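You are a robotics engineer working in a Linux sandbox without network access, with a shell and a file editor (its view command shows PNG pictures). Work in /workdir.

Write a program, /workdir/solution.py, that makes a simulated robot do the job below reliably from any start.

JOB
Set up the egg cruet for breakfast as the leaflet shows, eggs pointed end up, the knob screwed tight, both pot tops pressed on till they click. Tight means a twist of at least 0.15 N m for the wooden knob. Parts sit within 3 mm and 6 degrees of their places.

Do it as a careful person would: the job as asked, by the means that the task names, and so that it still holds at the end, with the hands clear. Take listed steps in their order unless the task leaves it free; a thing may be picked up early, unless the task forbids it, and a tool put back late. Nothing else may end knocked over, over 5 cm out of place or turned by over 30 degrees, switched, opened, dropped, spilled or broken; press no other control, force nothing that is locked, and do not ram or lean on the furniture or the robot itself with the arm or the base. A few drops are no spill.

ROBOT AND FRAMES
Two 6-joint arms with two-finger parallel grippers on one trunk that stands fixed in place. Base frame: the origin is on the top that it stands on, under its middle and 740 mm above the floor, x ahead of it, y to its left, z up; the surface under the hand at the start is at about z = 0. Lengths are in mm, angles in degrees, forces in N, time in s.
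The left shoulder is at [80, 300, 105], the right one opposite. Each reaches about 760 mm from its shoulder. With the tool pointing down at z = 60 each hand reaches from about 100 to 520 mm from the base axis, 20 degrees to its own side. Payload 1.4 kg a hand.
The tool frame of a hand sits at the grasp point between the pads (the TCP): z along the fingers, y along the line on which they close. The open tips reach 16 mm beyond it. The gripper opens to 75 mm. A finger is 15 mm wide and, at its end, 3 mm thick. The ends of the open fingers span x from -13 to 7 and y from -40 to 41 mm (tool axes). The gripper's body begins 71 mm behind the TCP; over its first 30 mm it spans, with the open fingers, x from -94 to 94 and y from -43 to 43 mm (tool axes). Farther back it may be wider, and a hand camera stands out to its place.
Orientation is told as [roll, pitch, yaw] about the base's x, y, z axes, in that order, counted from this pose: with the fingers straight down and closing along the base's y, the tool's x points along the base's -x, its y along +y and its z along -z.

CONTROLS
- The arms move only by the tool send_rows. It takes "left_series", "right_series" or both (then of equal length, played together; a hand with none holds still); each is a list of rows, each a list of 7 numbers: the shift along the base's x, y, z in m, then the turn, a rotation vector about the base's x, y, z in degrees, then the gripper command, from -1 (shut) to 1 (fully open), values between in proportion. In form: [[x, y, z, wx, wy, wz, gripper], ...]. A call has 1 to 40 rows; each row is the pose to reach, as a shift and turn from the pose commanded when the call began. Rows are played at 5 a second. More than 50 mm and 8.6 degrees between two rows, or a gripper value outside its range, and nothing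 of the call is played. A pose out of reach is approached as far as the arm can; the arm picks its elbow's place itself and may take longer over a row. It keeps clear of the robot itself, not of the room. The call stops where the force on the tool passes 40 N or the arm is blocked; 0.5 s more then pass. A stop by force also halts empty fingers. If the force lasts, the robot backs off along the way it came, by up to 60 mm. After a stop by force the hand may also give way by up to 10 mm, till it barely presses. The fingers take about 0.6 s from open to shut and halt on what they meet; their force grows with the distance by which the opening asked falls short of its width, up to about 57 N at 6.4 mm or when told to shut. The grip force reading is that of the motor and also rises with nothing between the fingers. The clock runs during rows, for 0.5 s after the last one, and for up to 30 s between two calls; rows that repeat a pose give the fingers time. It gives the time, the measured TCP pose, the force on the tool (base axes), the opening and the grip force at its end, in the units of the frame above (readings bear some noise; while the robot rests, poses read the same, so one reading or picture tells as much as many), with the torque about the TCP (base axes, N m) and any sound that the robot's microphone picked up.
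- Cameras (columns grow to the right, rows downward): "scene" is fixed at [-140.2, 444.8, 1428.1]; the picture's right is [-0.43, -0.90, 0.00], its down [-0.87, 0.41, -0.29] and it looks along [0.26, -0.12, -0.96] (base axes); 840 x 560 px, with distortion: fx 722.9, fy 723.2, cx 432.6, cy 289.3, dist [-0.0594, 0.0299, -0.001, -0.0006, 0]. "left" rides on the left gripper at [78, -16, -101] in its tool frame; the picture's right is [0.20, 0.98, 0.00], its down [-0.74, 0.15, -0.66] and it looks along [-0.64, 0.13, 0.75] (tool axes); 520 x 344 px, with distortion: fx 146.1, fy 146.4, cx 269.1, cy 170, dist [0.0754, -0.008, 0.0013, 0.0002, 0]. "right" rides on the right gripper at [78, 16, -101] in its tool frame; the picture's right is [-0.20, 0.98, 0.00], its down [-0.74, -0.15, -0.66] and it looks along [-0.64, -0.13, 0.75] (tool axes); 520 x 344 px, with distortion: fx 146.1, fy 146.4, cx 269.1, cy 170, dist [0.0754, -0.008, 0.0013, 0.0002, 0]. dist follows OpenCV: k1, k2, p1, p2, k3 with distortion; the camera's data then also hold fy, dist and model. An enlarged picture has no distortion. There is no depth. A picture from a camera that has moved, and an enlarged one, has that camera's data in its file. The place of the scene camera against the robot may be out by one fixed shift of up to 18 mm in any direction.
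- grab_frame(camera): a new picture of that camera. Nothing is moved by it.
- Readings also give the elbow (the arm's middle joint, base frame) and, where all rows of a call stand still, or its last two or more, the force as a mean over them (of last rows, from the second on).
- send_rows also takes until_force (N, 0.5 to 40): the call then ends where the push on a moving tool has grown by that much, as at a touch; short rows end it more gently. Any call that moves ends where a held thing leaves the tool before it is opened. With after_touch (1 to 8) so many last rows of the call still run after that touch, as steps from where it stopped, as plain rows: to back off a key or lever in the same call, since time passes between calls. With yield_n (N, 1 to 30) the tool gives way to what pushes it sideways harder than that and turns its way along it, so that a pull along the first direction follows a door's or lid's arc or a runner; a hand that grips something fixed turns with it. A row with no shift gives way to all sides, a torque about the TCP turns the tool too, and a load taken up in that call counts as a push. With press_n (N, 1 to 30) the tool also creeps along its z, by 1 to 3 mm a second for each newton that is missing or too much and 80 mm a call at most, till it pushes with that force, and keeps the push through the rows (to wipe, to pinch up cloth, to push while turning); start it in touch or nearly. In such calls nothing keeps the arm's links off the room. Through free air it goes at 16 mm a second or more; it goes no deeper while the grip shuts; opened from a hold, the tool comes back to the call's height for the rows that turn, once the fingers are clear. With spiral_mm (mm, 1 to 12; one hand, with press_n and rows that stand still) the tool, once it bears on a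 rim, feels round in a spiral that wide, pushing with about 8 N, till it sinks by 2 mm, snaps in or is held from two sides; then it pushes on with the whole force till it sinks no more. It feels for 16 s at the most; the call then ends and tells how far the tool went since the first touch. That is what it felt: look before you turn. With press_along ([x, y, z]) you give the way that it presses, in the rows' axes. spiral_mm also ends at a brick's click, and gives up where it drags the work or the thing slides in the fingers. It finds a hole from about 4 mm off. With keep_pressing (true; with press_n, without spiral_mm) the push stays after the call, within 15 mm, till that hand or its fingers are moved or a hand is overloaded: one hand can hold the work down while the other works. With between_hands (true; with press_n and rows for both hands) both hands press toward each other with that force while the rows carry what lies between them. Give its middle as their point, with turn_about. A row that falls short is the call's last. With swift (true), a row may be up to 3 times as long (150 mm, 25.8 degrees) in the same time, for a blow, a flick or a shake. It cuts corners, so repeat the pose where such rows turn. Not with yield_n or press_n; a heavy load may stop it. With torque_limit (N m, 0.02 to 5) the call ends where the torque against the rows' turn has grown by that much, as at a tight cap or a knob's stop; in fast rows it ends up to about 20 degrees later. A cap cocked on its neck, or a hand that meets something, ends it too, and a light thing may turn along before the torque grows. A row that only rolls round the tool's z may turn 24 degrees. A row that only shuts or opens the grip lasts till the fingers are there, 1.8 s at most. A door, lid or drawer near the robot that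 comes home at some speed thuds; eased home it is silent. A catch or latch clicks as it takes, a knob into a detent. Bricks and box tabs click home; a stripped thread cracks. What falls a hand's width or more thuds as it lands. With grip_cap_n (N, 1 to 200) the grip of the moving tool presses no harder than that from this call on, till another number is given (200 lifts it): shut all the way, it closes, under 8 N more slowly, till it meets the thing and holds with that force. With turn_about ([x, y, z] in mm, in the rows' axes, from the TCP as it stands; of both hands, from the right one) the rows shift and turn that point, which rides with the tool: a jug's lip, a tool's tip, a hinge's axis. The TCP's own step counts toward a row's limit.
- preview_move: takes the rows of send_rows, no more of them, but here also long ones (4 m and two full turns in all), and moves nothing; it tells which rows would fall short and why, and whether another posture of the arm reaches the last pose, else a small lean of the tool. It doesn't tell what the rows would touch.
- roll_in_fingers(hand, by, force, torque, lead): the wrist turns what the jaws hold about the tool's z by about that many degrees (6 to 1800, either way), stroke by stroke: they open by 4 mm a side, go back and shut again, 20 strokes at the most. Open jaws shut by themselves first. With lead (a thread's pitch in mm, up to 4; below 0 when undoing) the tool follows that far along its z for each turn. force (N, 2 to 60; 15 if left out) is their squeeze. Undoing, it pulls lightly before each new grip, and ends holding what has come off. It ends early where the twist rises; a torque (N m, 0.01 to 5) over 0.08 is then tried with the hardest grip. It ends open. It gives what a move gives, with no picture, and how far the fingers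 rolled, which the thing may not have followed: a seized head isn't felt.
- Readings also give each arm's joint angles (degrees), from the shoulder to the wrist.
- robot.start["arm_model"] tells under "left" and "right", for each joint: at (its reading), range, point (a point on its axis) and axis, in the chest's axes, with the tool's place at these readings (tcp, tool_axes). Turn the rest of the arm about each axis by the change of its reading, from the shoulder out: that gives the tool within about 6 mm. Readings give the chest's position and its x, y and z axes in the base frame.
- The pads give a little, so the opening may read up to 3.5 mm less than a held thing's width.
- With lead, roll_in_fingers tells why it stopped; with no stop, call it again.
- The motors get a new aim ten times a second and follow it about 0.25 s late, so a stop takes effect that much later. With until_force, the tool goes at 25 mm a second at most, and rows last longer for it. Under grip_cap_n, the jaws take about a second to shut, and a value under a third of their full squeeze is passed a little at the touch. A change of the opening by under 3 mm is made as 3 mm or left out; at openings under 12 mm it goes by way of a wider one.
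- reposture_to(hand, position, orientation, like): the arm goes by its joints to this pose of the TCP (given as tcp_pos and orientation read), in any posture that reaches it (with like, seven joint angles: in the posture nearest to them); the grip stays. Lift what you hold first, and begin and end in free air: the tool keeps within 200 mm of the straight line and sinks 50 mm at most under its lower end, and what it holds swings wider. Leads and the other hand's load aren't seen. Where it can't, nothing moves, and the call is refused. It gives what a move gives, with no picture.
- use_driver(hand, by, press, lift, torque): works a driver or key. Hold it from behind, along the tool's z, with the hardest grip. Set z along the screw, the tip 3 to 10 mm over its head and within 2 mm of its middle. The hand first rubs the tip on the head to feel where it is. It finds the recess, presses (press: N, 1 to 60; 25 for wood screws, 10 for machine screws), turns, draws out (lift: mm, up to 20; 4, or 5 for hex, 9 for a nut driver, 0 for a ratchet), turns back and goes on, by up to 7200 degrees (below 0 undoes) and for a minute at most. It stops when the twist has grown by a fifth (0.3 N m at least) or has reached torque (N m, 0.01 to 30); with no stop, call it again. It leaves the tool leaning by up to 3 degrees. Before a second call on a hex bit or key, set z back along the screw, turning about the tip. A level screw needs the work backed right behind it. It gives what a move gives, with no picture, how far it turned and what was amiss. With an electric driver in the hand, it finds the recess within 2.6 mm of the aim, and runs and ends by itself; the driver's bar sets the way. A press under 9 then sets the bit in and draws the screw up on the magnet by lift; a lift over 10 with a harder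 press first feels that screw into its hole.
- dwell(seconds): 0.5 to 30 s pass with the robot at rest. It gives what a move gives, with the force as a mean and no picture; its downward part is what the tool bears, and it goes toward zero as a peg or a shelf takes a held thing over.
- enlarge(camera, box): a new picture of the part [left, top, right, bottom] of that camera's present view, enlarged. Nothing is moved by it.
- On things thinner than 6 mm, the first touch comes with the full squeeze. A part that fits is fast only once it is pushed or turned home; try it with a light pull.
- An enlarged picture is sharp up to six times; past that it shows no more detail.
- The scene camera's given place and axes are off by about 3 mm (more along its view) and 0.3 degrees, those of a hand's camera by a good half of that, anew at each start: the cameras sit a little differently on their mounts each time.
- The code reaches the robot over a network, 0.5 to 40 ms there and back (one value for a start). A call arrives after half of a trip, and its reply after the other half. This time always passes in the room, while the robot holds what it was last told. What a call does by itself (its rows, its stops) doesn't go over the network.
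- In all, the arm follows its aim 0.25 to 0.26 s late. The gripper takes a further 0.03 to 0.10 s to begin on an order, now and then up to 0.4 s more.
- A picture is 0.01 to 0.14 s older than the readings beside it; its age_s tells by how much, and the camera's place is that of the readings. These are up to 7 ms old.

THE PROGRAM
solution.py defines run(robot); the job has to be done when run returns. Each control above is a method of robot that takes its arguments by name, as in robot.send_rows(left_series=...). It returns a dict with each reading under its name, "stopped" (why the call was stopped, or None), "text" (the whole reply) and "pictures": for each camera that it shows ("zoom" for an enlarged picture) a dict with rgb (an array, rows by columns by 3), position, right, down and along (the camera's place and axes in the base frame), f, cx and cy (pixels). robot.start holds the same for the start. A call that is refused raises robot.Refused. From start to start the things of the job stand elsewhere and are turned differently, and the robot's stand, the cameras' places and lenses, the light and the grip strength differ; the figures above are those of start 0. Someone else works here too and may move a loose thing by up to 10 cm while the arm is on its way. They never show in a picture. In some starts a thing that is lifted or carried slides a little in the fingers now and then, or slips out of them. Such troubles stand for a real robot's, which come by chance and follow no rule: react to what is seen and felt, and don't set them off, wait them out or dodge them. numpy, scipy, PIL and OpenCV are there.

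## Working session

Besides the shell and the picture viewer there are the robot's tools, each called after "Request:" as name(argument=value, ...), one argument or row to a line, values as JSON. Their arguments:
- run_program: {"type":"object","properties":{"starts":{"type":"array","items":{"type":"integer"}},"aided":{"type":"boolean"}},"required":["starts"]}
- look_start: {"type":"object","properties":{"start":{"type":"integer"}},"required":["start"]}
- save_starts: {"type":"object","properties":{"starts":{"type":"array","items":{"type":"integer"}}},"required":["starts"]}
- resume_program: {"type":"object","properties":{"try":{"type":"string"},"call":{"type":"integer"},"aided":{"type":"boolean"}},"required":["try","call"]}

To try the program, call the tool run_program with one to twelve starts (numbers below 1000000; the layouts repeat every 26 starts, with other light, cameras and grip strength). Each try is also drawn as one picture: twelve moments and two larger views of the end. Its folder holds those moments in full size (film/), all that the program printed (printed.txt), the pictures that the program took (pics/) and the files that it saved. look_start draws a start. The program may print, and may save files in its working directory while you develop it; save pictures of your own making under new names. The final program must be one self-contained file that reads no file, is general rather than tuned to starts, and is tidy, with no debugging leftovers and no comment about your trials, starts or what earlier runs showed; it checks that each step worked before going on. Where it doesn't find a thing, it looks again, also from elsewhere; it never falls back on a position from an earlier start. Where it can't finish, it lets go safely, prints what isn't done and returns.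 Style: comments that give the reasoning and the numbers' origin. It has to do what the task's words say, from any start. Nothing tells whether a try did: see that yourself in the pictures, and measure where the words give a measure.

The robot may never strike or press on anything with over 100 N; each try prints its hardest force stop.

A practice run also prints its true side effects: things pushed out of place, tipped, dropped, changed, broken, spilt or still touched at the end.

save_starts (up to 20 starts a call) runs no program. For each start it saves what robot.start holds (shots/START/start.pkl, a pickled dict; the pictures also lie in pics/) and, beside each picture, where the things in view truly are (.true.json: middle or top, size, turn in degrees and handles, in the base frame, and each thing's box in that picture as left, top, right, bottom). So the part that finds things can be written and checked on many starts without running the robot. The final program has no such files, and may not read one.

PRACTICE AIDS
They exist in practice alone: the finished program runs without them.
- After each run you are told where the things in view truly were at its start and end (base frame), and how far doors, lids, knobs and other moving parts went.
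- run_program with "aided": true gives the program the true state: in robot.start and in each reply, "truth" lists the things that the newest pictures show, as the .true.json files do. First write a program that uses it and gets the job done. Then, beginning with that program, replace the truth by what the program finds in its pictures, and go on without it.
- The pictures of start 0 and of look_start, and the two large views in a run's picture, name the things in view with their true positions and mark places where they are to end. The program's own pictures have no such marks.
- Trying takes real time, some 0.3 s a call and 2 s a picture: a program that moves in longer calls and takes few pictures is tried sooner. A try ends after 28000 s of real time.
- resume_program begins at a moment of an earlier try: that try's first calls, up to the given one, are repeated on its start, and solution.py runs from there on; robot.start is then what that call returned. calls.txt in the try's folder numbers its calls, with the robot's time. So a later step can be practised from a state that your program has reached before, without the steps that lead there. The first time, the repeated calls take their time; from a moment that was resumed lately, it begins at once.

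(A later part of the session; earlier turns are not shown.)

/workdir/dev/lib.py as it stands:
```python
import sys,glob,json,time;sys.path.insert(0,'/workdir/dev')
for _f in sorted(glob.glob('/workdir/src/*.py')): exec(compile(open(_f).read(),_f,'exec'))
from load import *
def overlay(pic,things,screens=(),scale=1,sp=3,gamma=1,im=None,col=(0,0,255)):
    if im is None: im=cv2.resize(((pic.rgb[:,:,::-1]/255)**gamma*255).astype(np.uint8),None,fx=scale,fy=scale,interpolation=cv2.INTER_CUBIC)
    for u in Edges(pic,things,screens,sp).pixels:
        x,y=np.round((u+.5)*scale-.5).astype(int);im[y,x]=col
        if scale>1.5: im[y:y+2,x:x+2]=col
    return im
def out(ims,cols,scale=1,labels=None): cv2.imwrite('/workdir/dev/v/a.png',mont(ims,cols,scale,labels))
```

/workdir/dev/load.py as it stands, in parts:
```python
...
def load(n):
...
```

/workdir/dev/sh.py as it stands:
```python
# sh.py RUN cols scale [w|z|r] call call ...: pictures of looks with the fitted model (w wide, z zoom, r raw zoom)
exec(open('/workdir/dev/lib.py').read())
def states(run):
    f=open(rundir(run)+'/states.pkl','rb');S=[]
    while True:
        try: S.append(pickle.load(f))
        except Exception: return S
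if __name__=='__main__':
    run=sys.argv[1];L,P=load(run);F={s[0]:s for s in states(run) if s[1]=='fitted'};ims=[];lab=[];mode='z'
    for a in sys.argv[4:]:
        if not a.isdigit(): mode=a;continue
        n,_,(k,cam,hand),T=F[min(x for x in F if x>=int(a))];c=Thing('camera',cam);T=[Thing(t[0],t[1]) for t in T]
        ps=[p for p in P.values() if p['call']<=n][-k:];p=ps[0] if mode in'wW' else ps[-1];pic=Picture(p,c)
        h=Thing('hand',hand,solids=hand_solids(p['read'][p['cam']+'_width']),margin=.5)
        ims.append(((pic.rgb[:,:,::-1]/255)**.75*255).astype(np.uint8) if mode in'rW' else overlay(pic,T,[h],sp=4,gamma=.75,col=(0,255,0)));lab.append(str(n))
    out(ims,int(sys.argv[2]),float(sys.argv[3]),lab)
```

```bash
cd /workdir && for s in 0 2 3 4 5 7 9 10 27; do echo == $s $(ls runs/023_start$s/pics | wc -l) $(du -sm runs/023_start$s | cut -f1)MB; cat runs/023_start$s/printed.txt | head -12; grep -cE "PLACED" runs/023_start$s/say.txt; tail -3 runs/023_start$s/say.txt | cut -c1-200; done; df -h /workdir | tail -1; du -sh runs
```

```text
== 0 32 12MB
0
21 cand base 1.06@344,221/0 0.48@260,-61/0 0.47@400,-706/0
21 cand tray 1.40@355,499/0 1.38@344,-67/0 0.57@490,-65/0
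21 eye [ 0.   -0.   -1.11] [0.66 0.91 0.8 ]
== 2 24 9MB
0
16 cand block 1.03@443,-168/0 0.52@441,-255/0 0.48@433,412/0
16 cand cup 1.24@338,321/0 1.23@243,321/0 1.21@226,393/0
16 cand egg 1.43@338,406/0 1.38@433,406/0 1.37@433,491/0 1.33@338,491/0 0.58@244,-203/0 0.50@379,481/0
== 3 28 8MB
0
19 cand block 1.08@435,-389/0 0.75@182,203/0 0.66@274,-262/0
19 cand cup 1.23@108,136/0 1.19@331,109/0 1.12@236,110/0 1.06@222,304/0
19 cand egg 1.46@332,196/0 1.43@427,195/0 1.39@427,281/0 1.38@332,281/0 0.49@349,-282/0 0.45@459,-277/0
== 4 30 9MB
0
20 cand block 1.08@440,-485/0 0.69@440,-417/0 0.59@176,475/0
20 cand cup 1.43@132,170/0 1.42@126,78/0 1.28@242,10/0 1.25@337,10/0
20 cand egg 1.52@338,95/0 1.51@433,95/0 1.48@338,180/0 1.42@433,180/0 0.55@238,-496/0 0.43@201,-12/0
== 5 30 11MB
0
20 cand block 0.99@440,-221/0 0.57@422,403/0 0.52@442,-117/0
20 cand cup 1.28@333,274/0 1.27@238,275/0 1.27@62,505/0 1.25@274,365/0
20 cand egg 1.48@335,444/0 1.41@334,359/0 1.38@429,359/0 0.44@423,274/0 0.40@253,-251/0 0.40@232,-219/0
== 7 24 8MB
0
16 cand tray 1.33@324,413/0 1.22@328,-166/0 0.88@246,412/0 0.57@251,-167/0
16 eye [ 0.    0.   -3.56] [0.69 0.87 0.77]
16 cand leaflet 1.20@496,120/30 0.84@89,269/30 0.81@91,80/30
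== 9 24 8MB
0
15 cand block 1.14@433,-72/0 0.44@434,502/0 0.43@436,442/0
15 cand cup 1.31@339,422/0 1.27@244,418/0
15 cand egg 1.47@431,510/0 1.45@333,592/0 1.40@428,595/0 0.69@192,-106/0 0.44@434,421/0 0.43@445,41/0
== 10 22 8MB
0
15 cand leaflet 1.40@528,110/30 0.63@264,212/30 0.54@252,33/30
15 cand block 1.17@451,-177/0 0.60@452,-251/0 0.28@442,455/0
15 cand cup 1.24@249,318/0 1.23@344,318/0 1.20@270,484/0
== 27 28 10MB
0
17 cand block 1.04@451,-70/0 0.73@289,58/0 0.67@197,-83/0
17 cand cup 1.23@250,427/0 1.23@345,427/0 1.18@140,507/0 1.15@131,585/0
17 cand egg 1.50@442,513/0 1.48@346,513/0 1.45@441,598/0 0.53@472,43/0 0.47@364,37/0 0.47@210,399/0
/dev/vda        252G  3.9G   78G   5% /
2.4G	runs
```

```bash
cd /workdir && (dmesg 2>/dev/null | grep -iE "oom|killed" | tail -12); free -m; cat dev/t20.py; cat dev/t19.py; cat dev/load.py; cat dev/replay.py; cat dev/build.py
```

```text
               total        used        free      shared  buff/cache   available
Mem:            3984         279        3780          13          96        3704
Swap:              0           0           0
exec(open('/workdir/dev/lib.py').read())
R=sum([pickle.load(open(f,'rb')) for f in glob.glob('/tmp/R*.pkl')],[])
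for kind in dict.fromkeys(r[1] for r in R):
    T=[r for r in R if r[1]==kind and r[2] and r[3]>.72];F=[r for r in R if r[1]==kind and not (r[2] and r[3]>.72)]
    def f(r): return '%s:%.2f'%(r[0],r[3])+str(r[4].round(1))+'(%d,%d/%d)'%(*r[5][:2,3],round(tilt_of(r[5])))
    key=lambda r:r[3]
    print(kind,len(T),'col',np.percentile([r[4] for r in T],[0,100],axis=0).T.round(2).tolist());print('  worst true',*[f(r) for r in sorted(T,key=key)[:3]]);print('  best false',*[f(r) for r in sorted(F,key=key)[::-1][:3]])
exec(open('/workdir/dev/replay.py').read())
R=[]
def cands(s,kind,found,n): R.extend((S,kind,i<n,t.score,t.colour,t.pose) for i,t in enumerate(found))
Fake.cands=cands
def views_of(s):
    L,P=load(f'11_{s}');b=Bench(Fake(L,0));eye=b.eye;V=[];cells=TABLE
    for p in P.values():
        if not p['tag'].startswith('tiles'): continue
        pic=Picture(p,eye)
        for a in b.arms: a.note(p['read'])
        scr=[b.stand]+[a.body(a.q) for a in b.arms]
        if 'dist' in p and np.any(p['dist']): V.append(View([(pic,cells[pic.holds(pic.project(cells))])],[],scr));whole=pic;continue
        px=pic.project(cells[:,None]+grid((-30,30),(-30,30),(0,35)))
        ok=(pic.holds(px)|~whole.holds(whole.project(cells[:,None]+grid((-30,30),(-30,30),(0,35))))).all(1)&pic.shows(cells+15*Z,scr)
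        V[-1].tiles.append((pic,cells[ok]));cells=cells[~ok]
    return b,V
if __name__=='__main__':
  for S in sys.argv[1:]:
    b,V=views_of(S);t0=time.time();b.recognise(V);print('START',S,'%.0fs'%(time.time()-t0),[t.kind for t in b.missing])
    cv2.imwrite(f'/tmp/s{S}.png',overlay(V[0].whole[0][0],b.things,V[0].screens,sp=2,col=(0,255,0)))
  pickle.dump(R,open(f'/tmp/R{sys.argv[1]}.pkl','wb'))
import pickle,glob,cv2,numpy as np,sys,re,os
sys.path.insert(0,'/workdir/dev')
from mont import mont
np.set_printoptions(precision=2,suppress=True,linewidth=200)
def rundir(n):
    a=str(n).split('_'); return sorted(glob.glob(f'/workdir/runs/{int(a[0]):03d}_'+('start'+a[1] if len(a)>1 else '*')))[0]
class LP(dict):
    def __missing__(s,k):
        if k=='rgb': return cv2.imread(s['file'])[:,:,::-1].copy()
        raise KeyError(k)
def load(n):
    d=rundir(n);f=open(d+'/log.pkl','rb');L=[]
    while True:
        try: L.append(pickle.load(f))
        except Exception: break
    off=0 if os.path.exists(d+'/pics/000_scene.png') else min(n for n in range(1,9000) if os.path.exists(f'{d}/pics/{n+1:03d}_scene.png') and os.path.exists(f'{d}/pics/{n+2:03d}_left.png'))
    num=lambda x:int(os.path.basename(x).split('_')[0])
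    fs=iter(sorted([x for x in glob.glob(d+'/pics/*.png') if num(x)>off],key=num))
    pics={};last=L[0][3]
    for n_,name,kw,r,tag in L:
        if 'left_tcp_pos' in r: last=r
        for c,p in list(r['pictures'].items()):
            p=LP(p);r['pictures'][c]=p;p['file']=f'{d}/pics/{off:03d}_{c}.png' if name=='start' else next(fs,'')
            p['cam']=kw.get('camera',c);p['read']=last;p['tag']=tag;p['call']=n_;p['reply']=r;pics[c if name=='start' else n_]=p
    return L,pics
__name__,_n='x',__name__
exec(open('/workdir/dev/sh.py').read());__name__=_n
_src=open('/workdir/dev/rec.py').read().replace("open('say.txt','w')","sys.stdout");exec(_src)
class Fake:
    Refused=RuntimeError
    def __init__(s,L,n): s.L,s.n,s.start=L,n,(L[0][3] if len(L[0][3]['pictures'])==3 else dict(L[4][3],pictures={c:L[k+1][3]['pictures'][c] for k,c in enumerate(('scene','left','right'))}))
    def state(s,*a): pass
    def fitted(s,p,t,sc): s.last=(p,t,sc)
    def nxt(s,**kw):
        s.n+=1;return s.L[s.n][3]
    grab_frame=enlarge=nxt
_C={}
def at(run,n,what='look'):
    if run not in _C: _C[run]=load(run)[0],states(run)
    L,S=_C[run];s=[x for x in S if x[1]==what and x[0]<n][-1];job=Job(Fake(L,s[0]));load_state(job,s[3],True);return job,s[2]
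def relook(run,n,pert=None):
    job,(h,details)=at(run,n);arm=job.arms[h=='right']
    if pert is not None: arm.rest=moved(arm.tool,np.array(pert,float))@inv(arm.tool)@arm.rest
    job.look(arm,*details);return job,arm
# build.py final | build.py main.py [RUN CALL]
import sys,glob,re,pickle,base64,zlib
sys.path.insert(0,'/workdir/dev')
src=''.join(open(f).read().rstrip('\n')+'\n\n\n' for f in sorted(glob.glob('/workdir/src/*.py')))
if sys.argv[1]=='final':
    src=''.join(l for l in src.splitlines(True) if '#DEV' not in l).rstrip('\n')+'\n'
else:
    src+=open('/workdir/dev/rec.py').read()+'\nSTATE=None\n'
    if len(sys.argv)>2:
        from load import rundir
        f=open(rundir(sys.argv[2])+'/states.pkl','rb');S=[]
        while True:
            try: S.append(pickle.load(f))
            except Exception: break
        s=[x for x in S if x[1] in('bring','look') and x[0]<=int(sys.argv[3])][-1];print('state at',s[0],s[1])
        src+='STATE=_pk.loads(_zl.decompress(_b64.b64decode(%r)))\n'%base64.b64encode(zlib.compress(pickle.dumps(s[3])))
    src+=''.join(open('/workdir/dev/'+f).read()+'\n' for f in sys.argv[1].split(','))
open('/workdir/solution.py','w').write(src);compile(src,'s','exec');print(len(src.splitlines()),'lines')
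```

```bash
cd /workdir && ls runs/023_start6/pics | head -30; awk '$1<=60' runs/023_start11/say.txt | grep -E "cand|missing|LOST|second|recheck" | cut -c1-200;  awk '$1>=148 && $1<=200' runs/023_start11/say.txt | cut -c1-230
```

```text
000_left.json
000_left.png
000_right.json
000_right.png
000_scene.json
000_scene.png
006_scene.json
006_scene.png
007_zoom.json
007_zoom.png
008_zoom.json
008_zoom.png
009_zoom.json
009_zoom.png
010_zoom.json
010_zoom.png
011_zoom.json
011_zoom.png
015_zoom.json
015_zoom.png
016_left.json
016_left.png
019_left.json
019_left.png
022_left.json
022_left.png
025_left.json
025_left.png
029_zoom.json
029_zoom.png
16 cand base 1.01@366,105/0 0.41@424,-174/0 0.38@404,396/0
16 cand tray 1.31@356,-174/0 1.31@344,399/0 0.74@222,398/0 0.52@503,-180/0
16 cand leaflet 1.13@529,104/30 0.98@103,214/30 0.88@531,-6/30
16 cand block 1.07@461,-185/0 0.62@373,-62/0 0.59@463,-254/0
16 cand cup 1.30@344,310/0 1.25@279,380/0 1.23@249,310/0
16 cand egg 1.55@439,394/0 1.47@344,395/0 1.46@344,479/0 1.43@439,479/0 0.59@259,-206/0 0.48@475,-71/0
16 cand gallery 1.06@357,-119/0 0.36@368,-63/0 0.21@515,-105/0
16 cand column 1.09@439,309/0 0.50@271,-283/0 0.49@456,323/0
16 cand pot 1.32@373,-212/0 1.16@374,-279/0 0.66@160,-219/0 0.55@262,-270/0
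16 cand top 1.20@268,-213/0 0.94@268,-279/0 0.57@486,-71/0 0.40@221,-301/0
16 cand knob 1.02@154,-206/90 0.70@162,-223/0 0.59@483,-55/90
16 missing ['cup'] [-0.8 -0.9 -0.8 -0.8]
21   second look column 0.46 246.0
24   second look nest 0.29 93.0
24 LOST nest [343.01 396.93   4.  ] 0.29 93.0
47 cand cup 1.01@69,457/0
148 look left 0.59  cam [-0.06 -0.38 -0.44  0.05 -0.04 -0.12] nest0.06/17 nest0.28/22
148   PLACED cup 0.67 521.0 [-0.05 -0.49  0.23] 0.49 0.0
148 MOVE cup left 0.14 [248. 307.   4.] to [424.  61.  14.] lean 15 yaw -30 
148 travel left 3 [  8. -25. 134.  58. -10. -39.]
151 look left 0.57  cam [ 1.01  0.52  0.05 -0.08 -0.47 -0.08] cup0.31/37 pepper0.30/19 spoon0.32/20 spoon0.28/17 spoon0.28/17 nest0.12/23 nest0.35/29
152   second look nest 0.19 103.0
152 LOST nest [441.68 390.95   4.  ] 0.19 103.0
152   steer [-0.1  -1.97  5.23 -0.35 -0.17  0.11]
155 look left 0.58  cam [ 0.7   0.99 -0.03 -0.04 -0.12  0.19] pepper0.28/18 spoon0.22/19 spoon0.34/19 spoon0.31/19
155   steer [ 1.34  1.98 -0.25 -0.34 -0.68  0.18]
158 look left 0.58  cam [-0.39 -0.45  0.03 -0.09  0.06 -0.11] pepper0.26/20 spoon0.26/20
158   steer [-0.97 -0.    0.56 -0.22  0.21 -0.02]
158   thing cup 0.61 550.0 [249.58 309.03   4.  ]
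159   shut 48.5 11.4 [-1.28 -0.18 -0.13 -0.16  0.29 -0.32] [-0.8  0.5  0.3]
162 look left 0.55  cam [-0.09  0.38 -0.05 -0.01 -0.01  0.1 ] cup0.34/59 spoon0.23/20 spoon0.34/18 spoon0.23/18 spoon0.33/19 nest0.34/30
162   held 0.33 0.68  [ 0.2  -1.01  0.07  0.21  0.43 -0.  ] 48.5
162   lifted 48.5 tilt 0.96 [-0.2  1.6 -2.3]
162 travel left 4 [-33.  26.  80.  57.   2.  10.]
163   !! left stopped in row 6 (left hand): the held thing left the tool; the commanded pose is now the measured one None 28.3 [ 1.  -0.5  0.7]
163 TROUBLE the left hand was stopped on its way: stopped in row 6 (left hand): the held thing left the tool; the commanded pose is now the measured one
164 MOVE cup left 0.61 [247. 308.  12.] to [420.  61.  14.] lean 15 yaw 0 
164 travel left 3 [-33.  27.  79.  60.  -9. -35.]
168 look left 0.54  cam [-3.46  0.89 -0.03  0.2  -0.03  0.64]
168   held 0.04 0.12  [ 8.73  5.31 -1.57 -7.53 18.26 -0.31] 0.0
168 TROUBLE the cup has slipped
168 LOST cup [416.67  61.59  39.79] 0.12 325.0
171 look left 0.54  cam [ 0.82 -1.   -1.18  0.02  0.32 -0.35] salt0.30/20 pepper0.13/13
175 travel left 2 [125. -14.  96.  73.  -0.   0.]
177 travel right 2 [-85. -14.  96.  73.   0.   0.]
185 travel left 2 [ 25. -14.  96.  73.   0.   0.]
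186 travel right 2 [-85. -14.  96.  73.   0.   0.]
189 recheck base0.71 tray0.82 tray0.84 leaflet0.55 block0.77 cup0.00 gallery0.68 salt0.85 pepper0.53 gold0.50 silver0.64 knob0.43 nest0.82 nest0.72
189 cand cup 1.22@248,297/0 0.61@254,261/80 0.47@260,312/180 0.46@252,292/180 0.37@292,310/80 0.30@216,308/80
189 missing [] [-0.8 -0.9 -0.8 -0.8 -1.  -0.5 -0.7 -0.7 -0.8 -0.9 -0.9 -0.9 -0.4 -0.4 -0.3 -0.4]
189 MOVE cup left 1.05 [ 69. 457.   0.] to [422.  61.  14.] lean 15 yaw 45 
189 travel right 2 [-55. -14.  96.  73.  -0.   0.]
190 travel left 3 [ 93. -26. 135.  59. -12. -49.]
193 look left 0.36  cam [-2.13 -0.77  0.26 -0.14  0.04  0.23] cup0.26/511 nest0.28/15
194   second look cup 0.6 477.0
194   steer [-4.01 -0.62  1.42  0.07  0.22 -0.07]
197 look left 0.65  cam [ 0.41 -0.44 -0.98  0.13 -0.27  0.16] nest0.23/16
197   steer [-0.19 -0.13 -0.45  0.21 -0.29  0.34]
200 look left 0.66  cam [ 0.6  -0.2  -0.24  0.13 -0.05 -0.05] nest0.26/15
200   steer [-0.36  0.99 -0.77 -0.   -0.12 -0.15]
```

```bash
cd /workdir && export OMP_NUM_THREADS=1 && rm -f dev/v/a.png && python - <<'E'
exec(open('/workdir/dev/lib.py').read())
ims=[cv2.imread(f'runs/023_start6/pics/{n}.png') for n in('006_scene','007_zoom','008_zoom','009_zoom','010_zoom','011_zoom')]
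print([i.shape for i in ims])
ims=[cv2.resize(i,(840,560)) for i in ims]
out(ims,2,1)
E
cat runs/023_start6/pics/006_scene.json; cat runs/023_start6/pics/007_zoom.json; /usr/bin/time -v python dev/t19.py 4 2>&1 | grep -E "START|Maximum res|Error"
```

```text
[(560, 840, 3), (564, 840, 3), (564, 840, 3), (564, 840, 3), (564, 840, 3), (564, 840, 3)]
{"position": [-923.6, -1410.8, 1246.6], "right": [0.789, -0.6143, 0.0], "down": [-0.3181, -0.4086, -0.8555], "along": [0.5256, 0.675, -0.5178], "f": 722.9, "cx": 432.6, "cy": 289.3, "fy": 723.2, "dist": [-0.0594, 0.0299, -0.001, -0.0006, 0], "model": "radial", "age_s": 0.126}{"position": [-923.6, -1410.8, 1246.6], "right": [0.789, -0.6143, 0.0], "down": [-0.3181, -0.4086, -0.8555], "along": [0.5256, 0.675, -0.5178], "f": 2542.3, "cx": 680.2, "cy": 316.3, "age_s": 0.13}
```

View /workdir/dev/v/a.png

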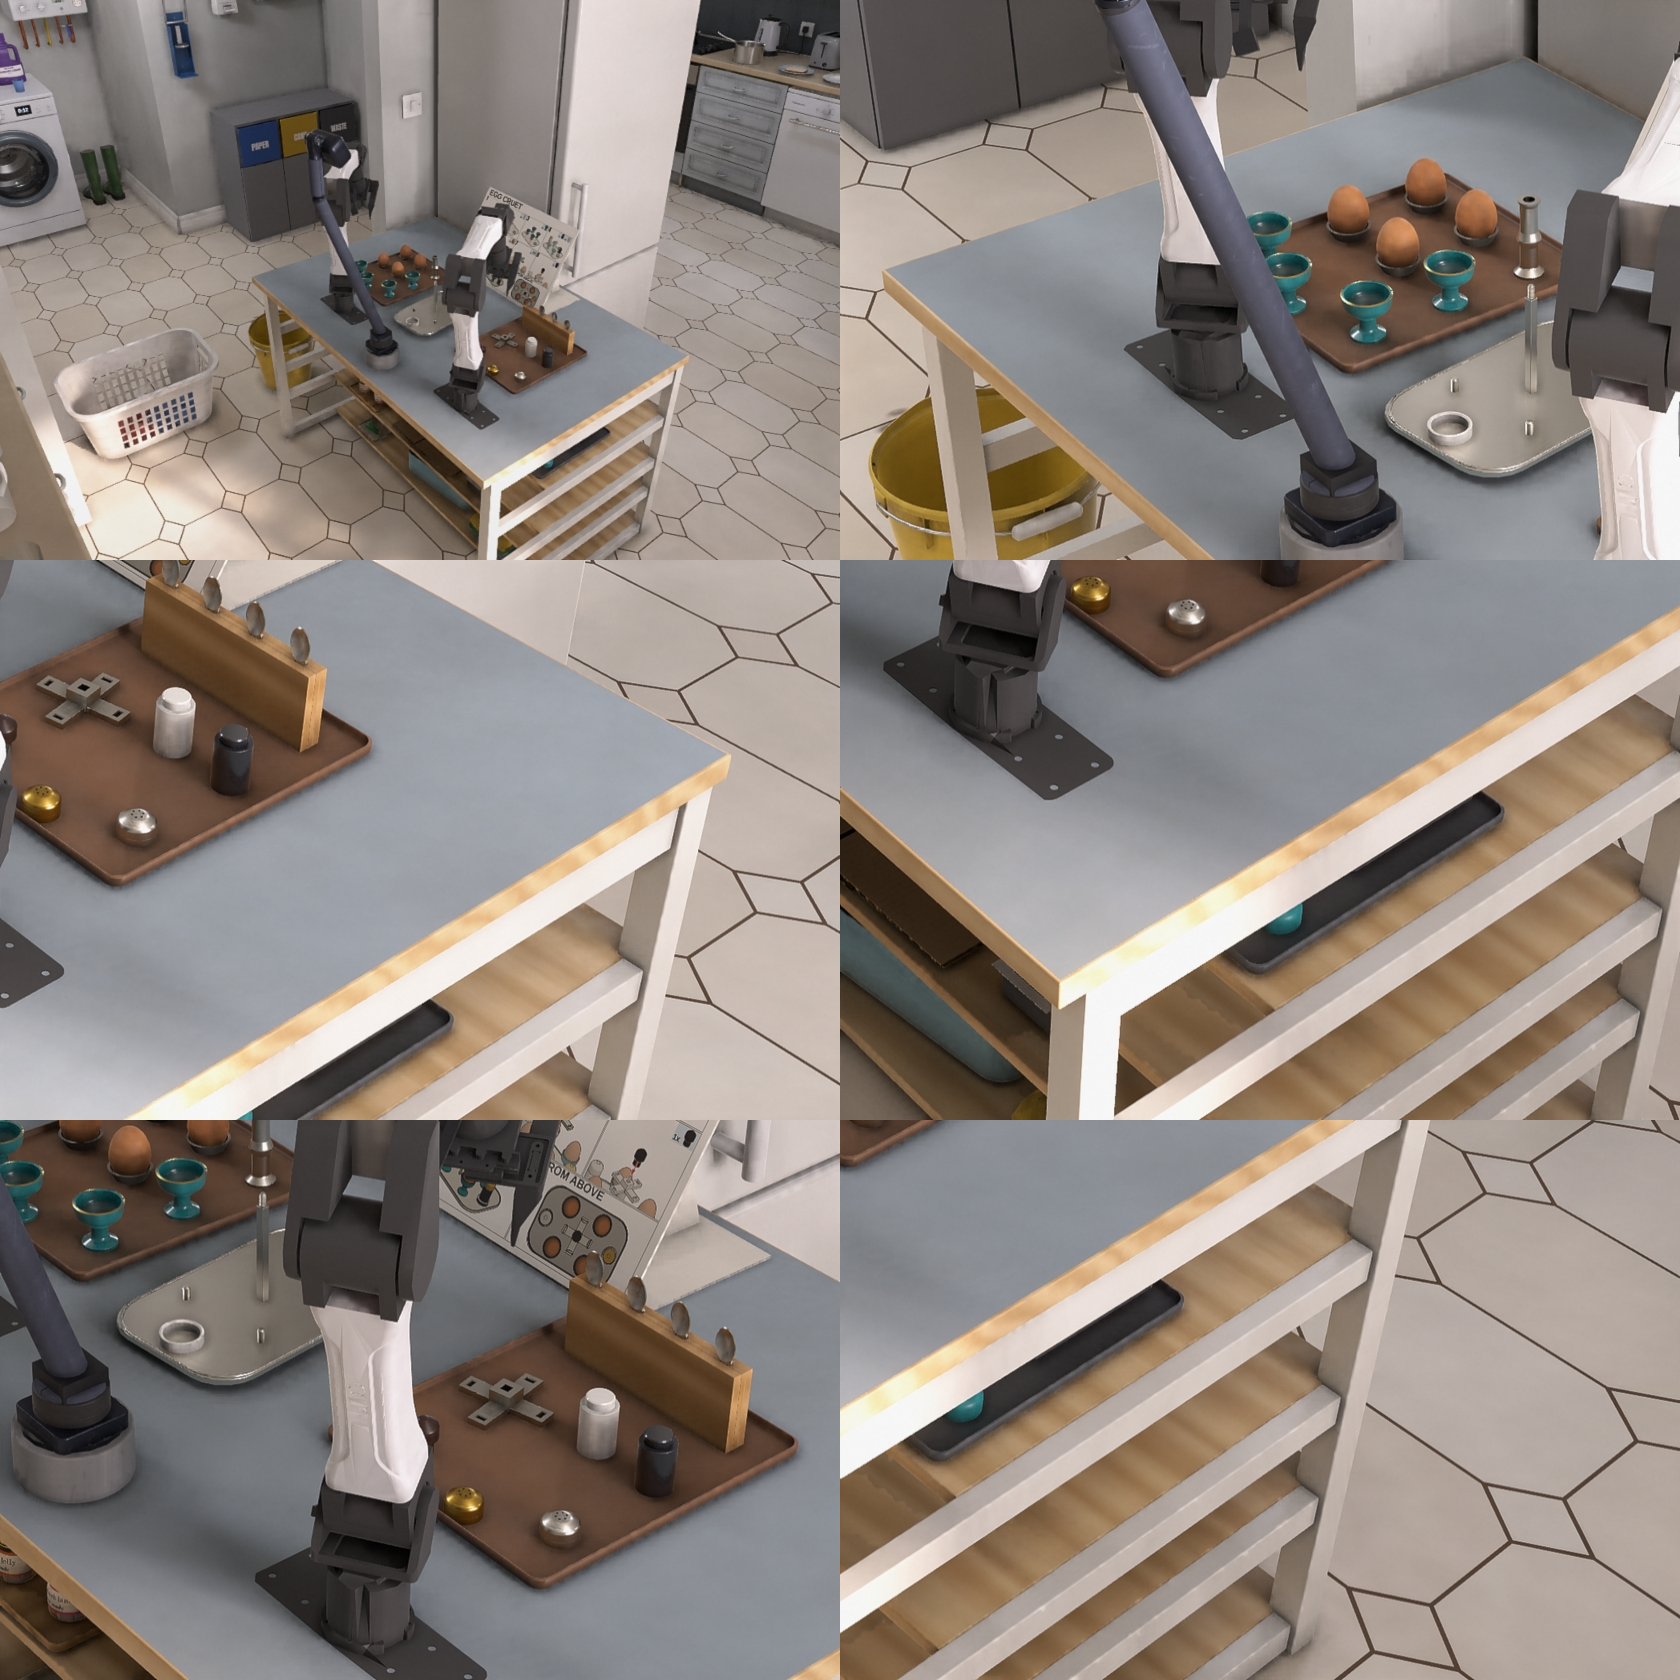

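```bash
cd /workdir && export OMP_NUM_THREADS=1 && awk '$1>=377 && $1<=425' runs/023_start8/say.txt | grep -v " look " | cut -c1-150; echo; awk '$1>=380 && $1<=437' runs/023_start11/say.txt | cut -c1-150| grep -v " look "; rm -f dev/v/a.png; python dev/sh.py 23_11 3 1 z 330 393 402 r 330 393 402 z 410 425 437
```

```text
377   PLACED gold 0.87 139.0 [-0.1   0.03  0.05] 0.75 0.0
377 MOVE egg left 3.54 [430. 498.   4.] to [389. 257.  39.] lean 15 yaw 30 
377 travel left 4 [28. 32. 73. 63.  2.  0.]
380   steer [-0.56  1.19  5.45  0.45 -0.55  0.45]
383   steer [ 0.72  2.53 -0.58  0.22  0.42  0.5 ]
386   steer [-0.15  0.18 -2.41 -0.3   0.33  0.15]
386   thing egg 0.78 216.0 [429.81 499.29   4.  ]
387   shut 41.4 6.5 [-0.66 -0.05 -3.3  -0.37  0.28 -0.08] [0.  1.4 0.4]
390   held 0.59 0.78  [-0.1   0.29  0.04  0.02  0.05  0.  ] 41.4
390   lifted 41.4 tilt 0.98 [-0.7 -0.1 -1.5]
390 travel left 3 [-7. 10. 98. 60.  7. 20.]
393   held 0.72 0.73  [ 0.06  0.01 -0.02  0.01  0.06  0.  ] 41.4
393   steer [-1.82 -0.59  9.72 -0.07 -1.14 -0.87]
396   held 0.77 0.78  [ 0.1  -0.01 -0.05  0.    0.07  0.  ] 41.4
396   steer [ 0.98 -1.22  0.11  0.    0.21  0.05]
399   held 0.77 0.77  [ 0.07 -0.03 -0.04  0.01  0.06 -0.  ] 41.4
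399   steer [-0.66  0.47 -1.53  0.21  0.48 -0.01]
400   sink 11.97 9.93 [-2.5  0.5 -1. ] 
401   sink 0.53 2.96 [ 2.5 -0.4  2.6] 
402   sink -3.93 2.73 [0.5 0.9 3.9] 
403   sink -7.93 2.39 [-0.7 -0.1  5.1] 
404   sink -7.93 2.54 [3.3 0.3 7.2] SHAKEN
407   held 0.80 0.80  [ 0.02  0.01 -0.01 -0.02  0.06 -0.  ] 41.4
410   held 0.78 0.79  [ 0.09 -0.01 -0.04 -0.    0.06 -0.  ] 41.4
410   steer [-1.66  0.42 -6.59  0.41  0.12 -0.38]
413   held 0.76 0.76  [0.01 0.01 0.02 0.   0.06 0.  ] 41.4
413   steer [ 1.26  0.32  6.27 -0.25 -0.23  0.53]
416   held 0.80 0.80  [ 0.03 -0.01 -0.02 -0.    0.05  0.  ] 41.4
416   steer [-0.26 -0.11 -1.11 -0.11  0.08 -0.21]
417   sink 12.39 13.62 [1.9 0.  1.4] 
418   sink 5.39 7.26 [ 0.1 -0.1  0.9] 
419   sink -3.37 2.29 [ 2.2 -1.   4.5] 
420   sink -7.16 2.41 [ 5.4 -1.5  6.9] 
421   sink -7.16 2.61 [ 5.1 -0.5  6.9] SHAKEN
424   held 0.79 0.80  [ 0.04  0.04 -0.04 -0.02  0.06 -0.  ] 41.4

382   held 0.41 0.77  [ 0.39 -0.14 -0.15  0.07 -0.47  0.  ] 30.4
382   lifted 30.4 tilt 0.09 [ 3.7  1.2 -1.5]
382 travel right 3 [45. 37. 62. 66.  0. -0.]
386   held 0.65 0.67  [-0.14  0.01 -0.02  0.   -1.06  0.  ] 30.4
386   steer [ 0.53 -2.64  3.24  0.43 -0.51  0.46]
389   held 0.60 0.69  [ 0.56  0.19 -0.51 -1.23  0.98  0.  ] 30.4
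389   steer [-2.06  2.4   0.44  0.09  0.42  0.67]
392   held 0.64 0.70  [ 0.34  0.06 -0.2  -0.25  1.46 -0.  ] 30.4
392   steer [ 0.02  0.08 -2.48 -0.13  0.26  0.03]
395   held 0.62 0.69  [ 0.39  0.14 -0.25 -0.38  1.59 -0.  ] 30.4
395   steer [-0.99 -0.17 -0.57 -0.13  0.36 -0.27]
396   sink 2.93 6.12 [2.3 3.1 2.1] 
397   sink -4.07 5.52 [1.9 1.7 3.7] 
398   sink -11.07 4.71 [3.6 2.8 6.4] 
399   sink -11.07 4.72 [1.  1.9 6.2] SHAKEN
402   held 0.37 0.74 SLID [ 0.78  0.05 -0.43 -0.46  4.97 -0.01] 30.4
405   held 0.60 0.72  [-0.66  0.03  0.36 -0.32 -2.24  0.  ] 30.4
405   steer [-0.97 -1.21  0.15 -0.52  2.49  0.31]
408   held 0.70 0.76  [-0.05 -0.13 -0.06  0.56 -0.86 -0.  ] 30.4
408   steer [ 1.4   1.08  0.37 -0.19 -0.62  0.04]
411   held 0.57 0.67  [ 0.37  0.16 -0.1  -0.26  2.1  -0.  ] 30.4
411   steer [-0.16 -0.66 -1.36 -0.71  0.43  0.05]
412   sink 2.14 6.24 [2.4 2.3 1.9] 
413   sink -4.86 5.94 [1.7 1.6 4.4] 
414   sink -11.86 5.65 [ 0.3 -0.1  5.3] 
415   sink -11.86 5.45 [1.1 0.3 6.1] SHAKEN
418   held 0.58 0.64  [ 0.12 -0.07 -0.26  0.69  0.56  0.  ] 30.4
421   held 0.70 0.73  [ 0.15  0.08 -0.23 -0.39  0.54 -0.  ] 30.4
421   steer [ 0.41 -0.16 -0.57  0.55  0.56 -0.09]
424   held 0.69 0.74  [-0.3  -0.16  0.21  0.62 -1.23 -0.  ] 30.4
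424   steer [ 0.07  0.23 -1.24 -0.14 -0.37 -0.21]
425   sink 2.26 5.17 [1.3 2.3 1.8] 
426   sink -4.41 4.27 [2.  2.3 4.3] 
427   sink -10.18 -1.13 [ 0.1 -0.1  4.8] 
430   press 4.0 [384.27   3.55  77.43] [-6.2 -6.4  1.6]
431   press 8.0 [383.86   2.62  76.36] [-4.5 -2.2  7.1]
432   !! right None snap 30.2 [-1.4 -0.3 12.2]
432   press 12.0 [383.76   3.61  75.46] [-1.4 -0.3 12.2]
437   PLACED gold 0.78 140.0 [-2.48 -1.55 -0.5 ] 0.25 0.0
437 MOVE egg left 3.98 [440. 480.   4.] to [425.  62.  39.] lean 15 yaw 30 
437 travel right 3 [-55. -14.  96.  73.  -0.   0.]
```

View /workdir/dev/v/a.png

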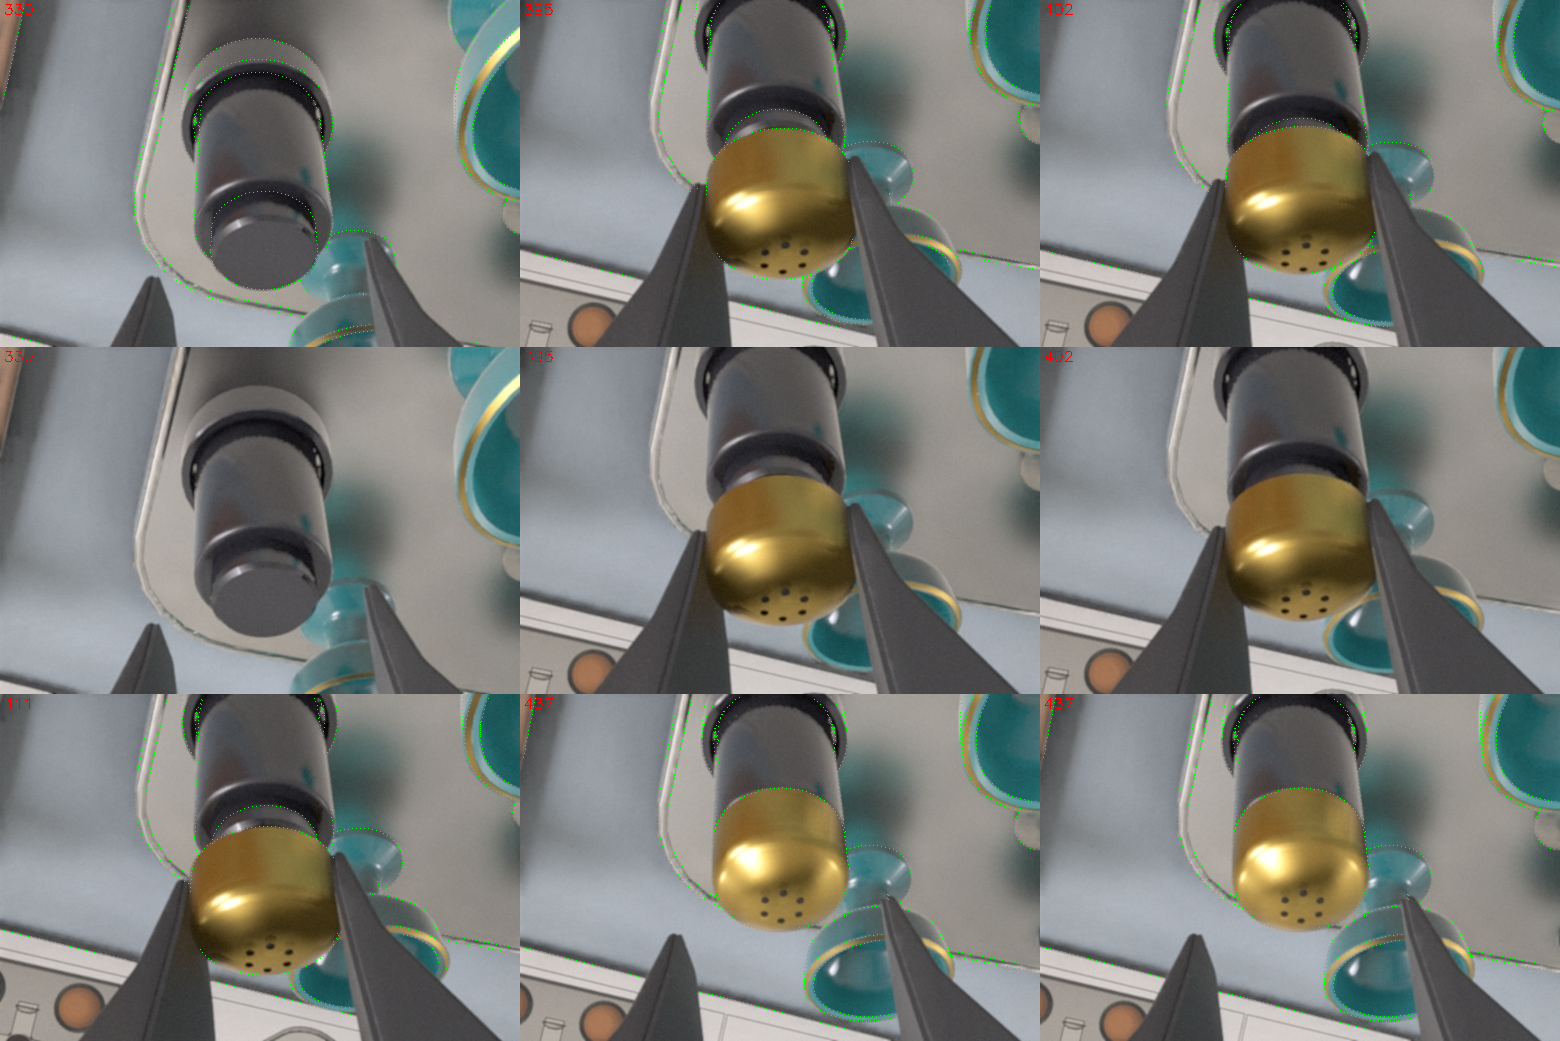

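```bash
cd /workdir && export OMP_NUM_THREADS=1 && cat > dev/t27.py <<'E'
exec(open('/workdir/dev/lib.py').read())
for run in sys.argv[1:]:
    L,P=load(run);T={}
    for n,name,kw,r,tag in L:
        t=r.get('truth')
        if t:
            for x in (t['things'] if isinstance(t,dict) and 'things' in t else t): T[x['name']]=(n,x)
    print(run)
    for k,(n,x) in T.items(): print('  ',n,{a:b for a,b in x.items() if a not in('box','boxes')})
E
python dev/t27.py 23_8 2>&1 | cut -c1-220; cat runs/023_start8/printed.txt | tail -30 | cut -c1-1500
```

```text
23_8
   1223 {'name': 'cruet base', 'centre': [344.0, 218.0, 63.0], 'size': [250.0, 160.0, 125.0], 'yaw': -88.0, 'tilt': 0, 'foot_top_z': [0.0, 125.0]}
   1223 {'name': 'column', 'centre': [344.0, 218.0, 55.0], 'size': [30.0, 30.0, 82.0], 'yaw': -179.0, 'tilt': 0, 'foot_top_z': [14.0, 96.0]}
   1223 {'name': 'teal egg cup', 'centre': [297.0, 168.0, 37.0], 'size': [50.0, 50.0, 45.0], 'yaw': -89.0, 'tilt': 0, 'foot_top_z': [14.0, 59.0]}
   1223 {'name': 'boiled egg', 'centre': [391.0, 267.0, 67.0], 'size': [42.0, 42.0, 55.0], 'yaw': -162.0, 'tilt': 0, 'foot_top_z': [39.0, 94.0]}
   1223 {'name': 'salt pot', 'centre': [341.0, 315.0, 41.0], 'size': [32.0, 32.0, 54.0], 'yaw': -43.0, 'tilt': 0, 'foot_top_z': [14.0, 68.0]}
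   1223 {'name': 'pepper pot', 'centre': [347.0, 120.0, 41.0], 'size': [32.0, 32.0, 54.0], 'yaw': -59.0, 'tilt': 0, 'foot_top_z': [14.0, 68.0]}
   1223 {'name': 'spoon gallery', 'centre': [344.0, 217.0, 104.0], 'size': [85.0, 85.0, 17.0], 'yaw': 2.0, 'tilt': 0, 'foot_top_z': [96.0, 113.0]}
   1223 {'name': 'egg spoon', 'centre': [345.0, 182.0, 83.0], 'size': [22.0, 6.0, 106.0], 'yaw': 2.0, 'tilt': 0, 'foot_top_z': [30.0, 136.0]}
   612 {'name': 'spoon tray', 'centre': [335.0, -73.0, 40.0], 'size': [260.0, 300.0, 80.0], 'yaw': -90.0, 'tilt': 0, 'foot_top_z': [0.0, 80.0]}
   611 {'name': 'cruet leaflet', 'centre': [613.0, 199.0, 133.0], 'size': [420.0, 193.0, 265.0], 'yaw': -92.0, 'tilt': 0, 'foot_top_z': [0.0, 265.0]}
   658 {'name': 'egg cup tray', 'centre': [335.0, 507.0, 8.0], 'size': [260.0, 300.0, 16.0], 'yaw': -90.0, 'tilt': 0, 'foot_top_z': [0.0, 16.0]}
   1016 {'name': 'silver pot top', 'centre': [341.0, 315.0, 70.0], 'size': [32.0, 32.0, 20.0], 'yaw': -28.0, 'tilt': 0, 'foot_top_z': [60.0, 81.0]}
   272 {'name': 'wooden knob', 'centre': [235.0, -13.0, 22.0], 'size': [26.0, 26.0, 35.0], 'yaw': -90.0, 'tilt': 0, 'foot_top_z': [4.0, 39.0]}
   1012 {'name': 'gold pot top', 'centre': [347.0, 120.0, 70.0], 'size': [32.0, 32.0, 20.0], 'yaw': 76.0, 'tilt': 0, 'foot_top_z': [60.0, 81.0]}
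Setback: the egg does not go in
Setback: the egg does not go in
The cruet is set up.
```

```bash
cd /workdir && export OMP_NUM_THREADS=1 && cp -r src dev/old/src_run23 && ls runs | tr '\n' ' ' && ls shots | tr '\n' ' ' && ls shots/6 shots/6/pics && python - <<'E'
import json
d=json.load(open('/workdir/shots/6/pics/000_scene.true.json'))
print(type(d)); 
for x in (d if isinstance(d,list) else d['things']): print(x)
E
cat dev/ed.py; cat dev/t21.py
```

```text
002_start1 004_start15 005_start16 006_start17 006_start5 006_start7 006_start8 007_start16 008_start16 008_start42 008_start68 009_start16 010_start6 010_start8 011_start0 011_start1 011_start10 011_start14 011_start16 011_start17 011_start20 011_start4 011_start5 011_start6 011_start7 011_start8 012_start16 013_start16 014_start10 014_start16 015_start10 016_start16 017_start16 018_start16 019_start16 020_start16 021_start27 021_start8 022_start0 022_start16 022_start27 022_start8 023_start0 023_start10 023_start11 023_start2 023_start27 023_start3 023_start4 023_start5 023_start6 023_start7 023_start8 023_start9 0 1 10 11 12 13 14 15 16 17 18 19 2 20 21 22 23 24 25 3 4 5 6 7 8 9 shots/6:
pics
start.pkl

shots/6/pics:
000_left.json
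000_left.png
000_left.true.json
000_right.json
000_right.png
000_right.true.json
000_scene.json
000_scene.png
000_scene.true.json
<class 'dict'>
{'name': 'cruet base', 'centre': [266.0, 90.0, 63.0], 'size': [250.0, 160.0, 125.0], 'yaw': 6.0, 'tilt': 0, 'foot_top_z': [0.0, 125.0], 'box': [394, 281, 475, 336]}
{'name': 'column', 'centre': [406.0, 271.0, 45.0], 'size': [30.0, 30.0, 82.0], 'yaw': -90.0, 'tilt': 0, 'foot_top_z': [4.0, 86.0], 'box': [431, 255, 439, 280]}
{'name': 'boiled egg', 'centre': [312.0, 441.0, 32.0], 'size': [42.0, 42.0, 55.0], 'yaw': -90.0, 'tilt': 0, 'foot_top_z': [4.0, 59.0], 'box': [378, 253, 390, 266]}
{'name': 'teal egg cup', 'centre': [187.0, 362.0, 27.0], 'size': [50.0, 50.0, 45.0], 'yaw': 103.0, 'tilt': 0, 'foot_top_z': [4.0, 49.0], 'box': [363, 271, 374, 289]}
{'name': 'boiled egg', 'centre': [312.0, 356.0, 32.0], 'size': [42.0, 42.0, 55.0], 'yaw': -90.0, 'tilt': 0, 'foot_top_z': [4.0, 59.0], 'box': [392, 262, 404, 276]}
{'name': 'teal egg cup', 'centre': [216.0, 272.0, 27.0], 'size': [50.0, 50.0, 45.0], 'yaw': -90.0, 'tilt': 0, 'foot_top_z': [4.0, 49.0], 'box': [381, 280, 397, 298]}
{'name': 'boiled egg', 'centre': [407.0, 441.0, 32.0], 'size': [42.0, 42.0, 55.0], 'yaw': -90.0, 'tilt': 0, 'foot_top_z': [4.0, 59.0], 'box': [400, 245, 411, 259]}
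{'name': 'teal egg cup', 'centre': [311.0, 271.0, 27.0], 'size': [50.0, 50.0, 45.0], 'yaw': -90.0, 'tilt': 0, 'foot_top_z': [4.0, 49.0], 'box': [405, 271, 420, 288]}
{'name': 'boiled egg', 'centre': [407.0, 356.0, 32.0], 'size': [42.0, 42.0, 55.0], 'yaw': -90.0, 'tilt': 0, 'foot_top_z': [4.0, 59.0], 'box': [414, 253, 426, 268]}
{'name': 'salt pot', 'centre': [350.0, -248.0, 31.0], 'size': [32.0, 32.0, 54.0], 'yaw': -90.0, 'tilt': 0, 'foot_top_z': [4.0, 58.0], 'box': [524, 337, 537, 357]}
{'name': 'pepper pot', 'centre': [350.0, -314.0, 31.0], 'size': [32.0, 32.0, 54.0], 'yaw': -90.0, 'tilt': 0, 'foot_top_z': [4.0, 58.0], 'box': [541, 347, 554, 368]}
{'name': 'spoon gallery', 'centre': [335.0, -155.0, 13.0], 'size': [85.0, 85.0, 17.0], 'yaw': -78.0, 'tilt': 0, 'foot_top_z': [4.0, 21.0], 'box': [496, 333, 519, 349]}
{'name': 'egg spoon', 'centre': [440.0, -148.0, 61.0], 'size': [22.0, 6.0, 106.0], 'yaw': -90.0, 'tilt': 0, 'foot_top_z': [8.0, 114.0], 'box': [527, 298, 533, 308]}
{'name': 'egg spoon', 'centre': [440.0, -198.0, 61.0], 'size': [22.0, 6.0, 106.0], 'yaw': -90.0, 'tilt': 0, 'foot_top_z': [8.0, 114.0], 'box': [539, 305, 545, 316]}
{'name': 'egg spoon', 'centre': [440.0, -248.0, 61.0], 'size': [22.0, 6.0, 106.0], 'yaw': -90.0, 'tilt': 0, 'foot_top_z': [8.0, 114.0], 'box': [552, 312, 557, 322]}
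{'name': 'egg spoon', 'centre': [440.0, -298.0, 61.0], 'size': [22.0, 6.0, 106.0], 'yaw': -90.0, 'tilt': 0, 'foot_top_z': [8.0, 114.0], 'box': [564, 319, 569, 329]}
def edit(p,*pairs):
    p='/workdir/'+p;s=open(p).read()
    for a,b in zip(pairs[::2],pairs[1::2]):
        assert s.count(a)==1,(p,a,s.count(a));s=s.replace(a,b)
    open(p,'w').write(s)
# offline planning of the whole job on worlds made from the truth
exec(open('/workdir/dev/replay.py').read())
def say(*a): pass
def world(s):
    st=pickle.load(open(f'/workdir/shots/{s}/start.pkl','rb'));f=Fake.__new__(Fake);f.start=st;job=Job(f)
    T=[t for c in('scene','left','right') for t in json.load(open(f'/workdir/shots/{s}/pics/000_{c}.true.json'))['things']]
    def add(kind,x,y,yaw=0.,tilt=0):
        w=[t for t in job.parts if t.kind==kind and not t.known]
        if w and all(norm(t.p[:2]-(x,y))>10 for t in job.all(kind)): job.adopt(w[0],Thing(kind,frame((x,y,0))@turn(Z,float(yaw))@resting(kind,tilt)))
    def get(n): return [t for t in T if n in t['name']]
    b=get('base')[0];c=get('column')[0];g=get('gallery')[0];gx,gy,_=g['centre']
    add('base',*b['centre'][:2],b['yaw']);job.ring_shades=[-1. if abs(wrap(yaw_of(job.one('base').pose)-b['yaw']))<5 else 1.]
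    add('tray',c['centre'][0]-95,c['centre'][1]+86,c['yaw']+90);add('tray',gx,gy-67.5);add('block',gx+105,gy-68);add('leaflet',515,b['centre'][1],0,30)
    for k,n in(('cup','cup'),('egg','boiled'),('gallery','gallery'),('column','column'),('pot','pepper'),('pot','salt')):
        for t in get(n): add(k,*t['centre'][:2],t['yaw'])
    add('top',gx-90,gy-159);add('top',gx-90,gy-93);add('knob',gx-100,gy-8,s*77%360,90*(s%3>0))
    for k in('cup','egg'):
        for d in ((-190,90),(-190,170),(-95,85),(-95,170)): add(k,*(np.array(c['centre'][:2])+d))
    for a in job.arms: a.q=posture(0.)
    return job
def dry(job):
    o=[]
    def travel(arm,q):
        try: n=len(way_to(job,arm,q))
        except Trouble as e: o.append('NOWAY!%s%s%s%s'%(arm.hand,arm.tool[:3,3].round(),arm.tool_at(q)[:3,3].round(),own_room(np.array([arm.q,q])).round()))
        arm.q=q
    job.travel=travel
    def pick(m):
        a,t=m.arm,m.thing;job.park(job.other(a));a.jaws=opening_for(t.kind,m.grip,8.);travel(a,a.joints(shift(Z,rise_for(t.kind))@t.pose@m.grip))
        a.held,a.in_hand,a.width=t,inv(m.grip),width_at(t.kind,m.grip);se=job.perch(t);a.q=a.joints(drawn_out(a,se,best_slant(a,t.kind,se,t.pose@m.grip)[0],se.depth+HOVER)@t.pose@m.grip);t.seat=None
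    def place(m):
        a,t=m.arm,m.thing;g=m.seat.pose@m.grip_there@a.in_hand;travel(a,a.joints(drawn_out(a,m.seat,best_slant(a,t.kind,m.seat,m.seat.pose@m.grip_there)[0],m.seat.depth+HOVER)@g@inv(a.in_hand)))
        t.pose=g;t.seat=m.seat if m.seat.depth else None;a.held=None;a.width+=13;a.jaws=a.width;a.q=a.joints(shift(Z,rise_for(t.kind))@g@inv(a.in_hand))
        o.append('%s%s%.0f%s'%(t.name[:3],a.hand[0].upper(),m.cost,('ef'[int(abs(m.grip[0,1])>.7)] if t.kind=='spoon' else '')+('' if m.seat is m.goal else '>')))
    job.pick,job.place=pick,place;job.tight=True
    try:
        while True:
            x=next(job.open_steps(),None)
            if not x: break
            job.bring(*x[1:])
    except Trouble as e: o.append('FAIL '+str(e))
    return o
if __name__=='__main__':
  for s in map(int,sys.argv[1:]):
    t0=time.time();o=dry(world(s));print(s,'%.0fs'%(time.time()-t0),*o,flush=True)
```

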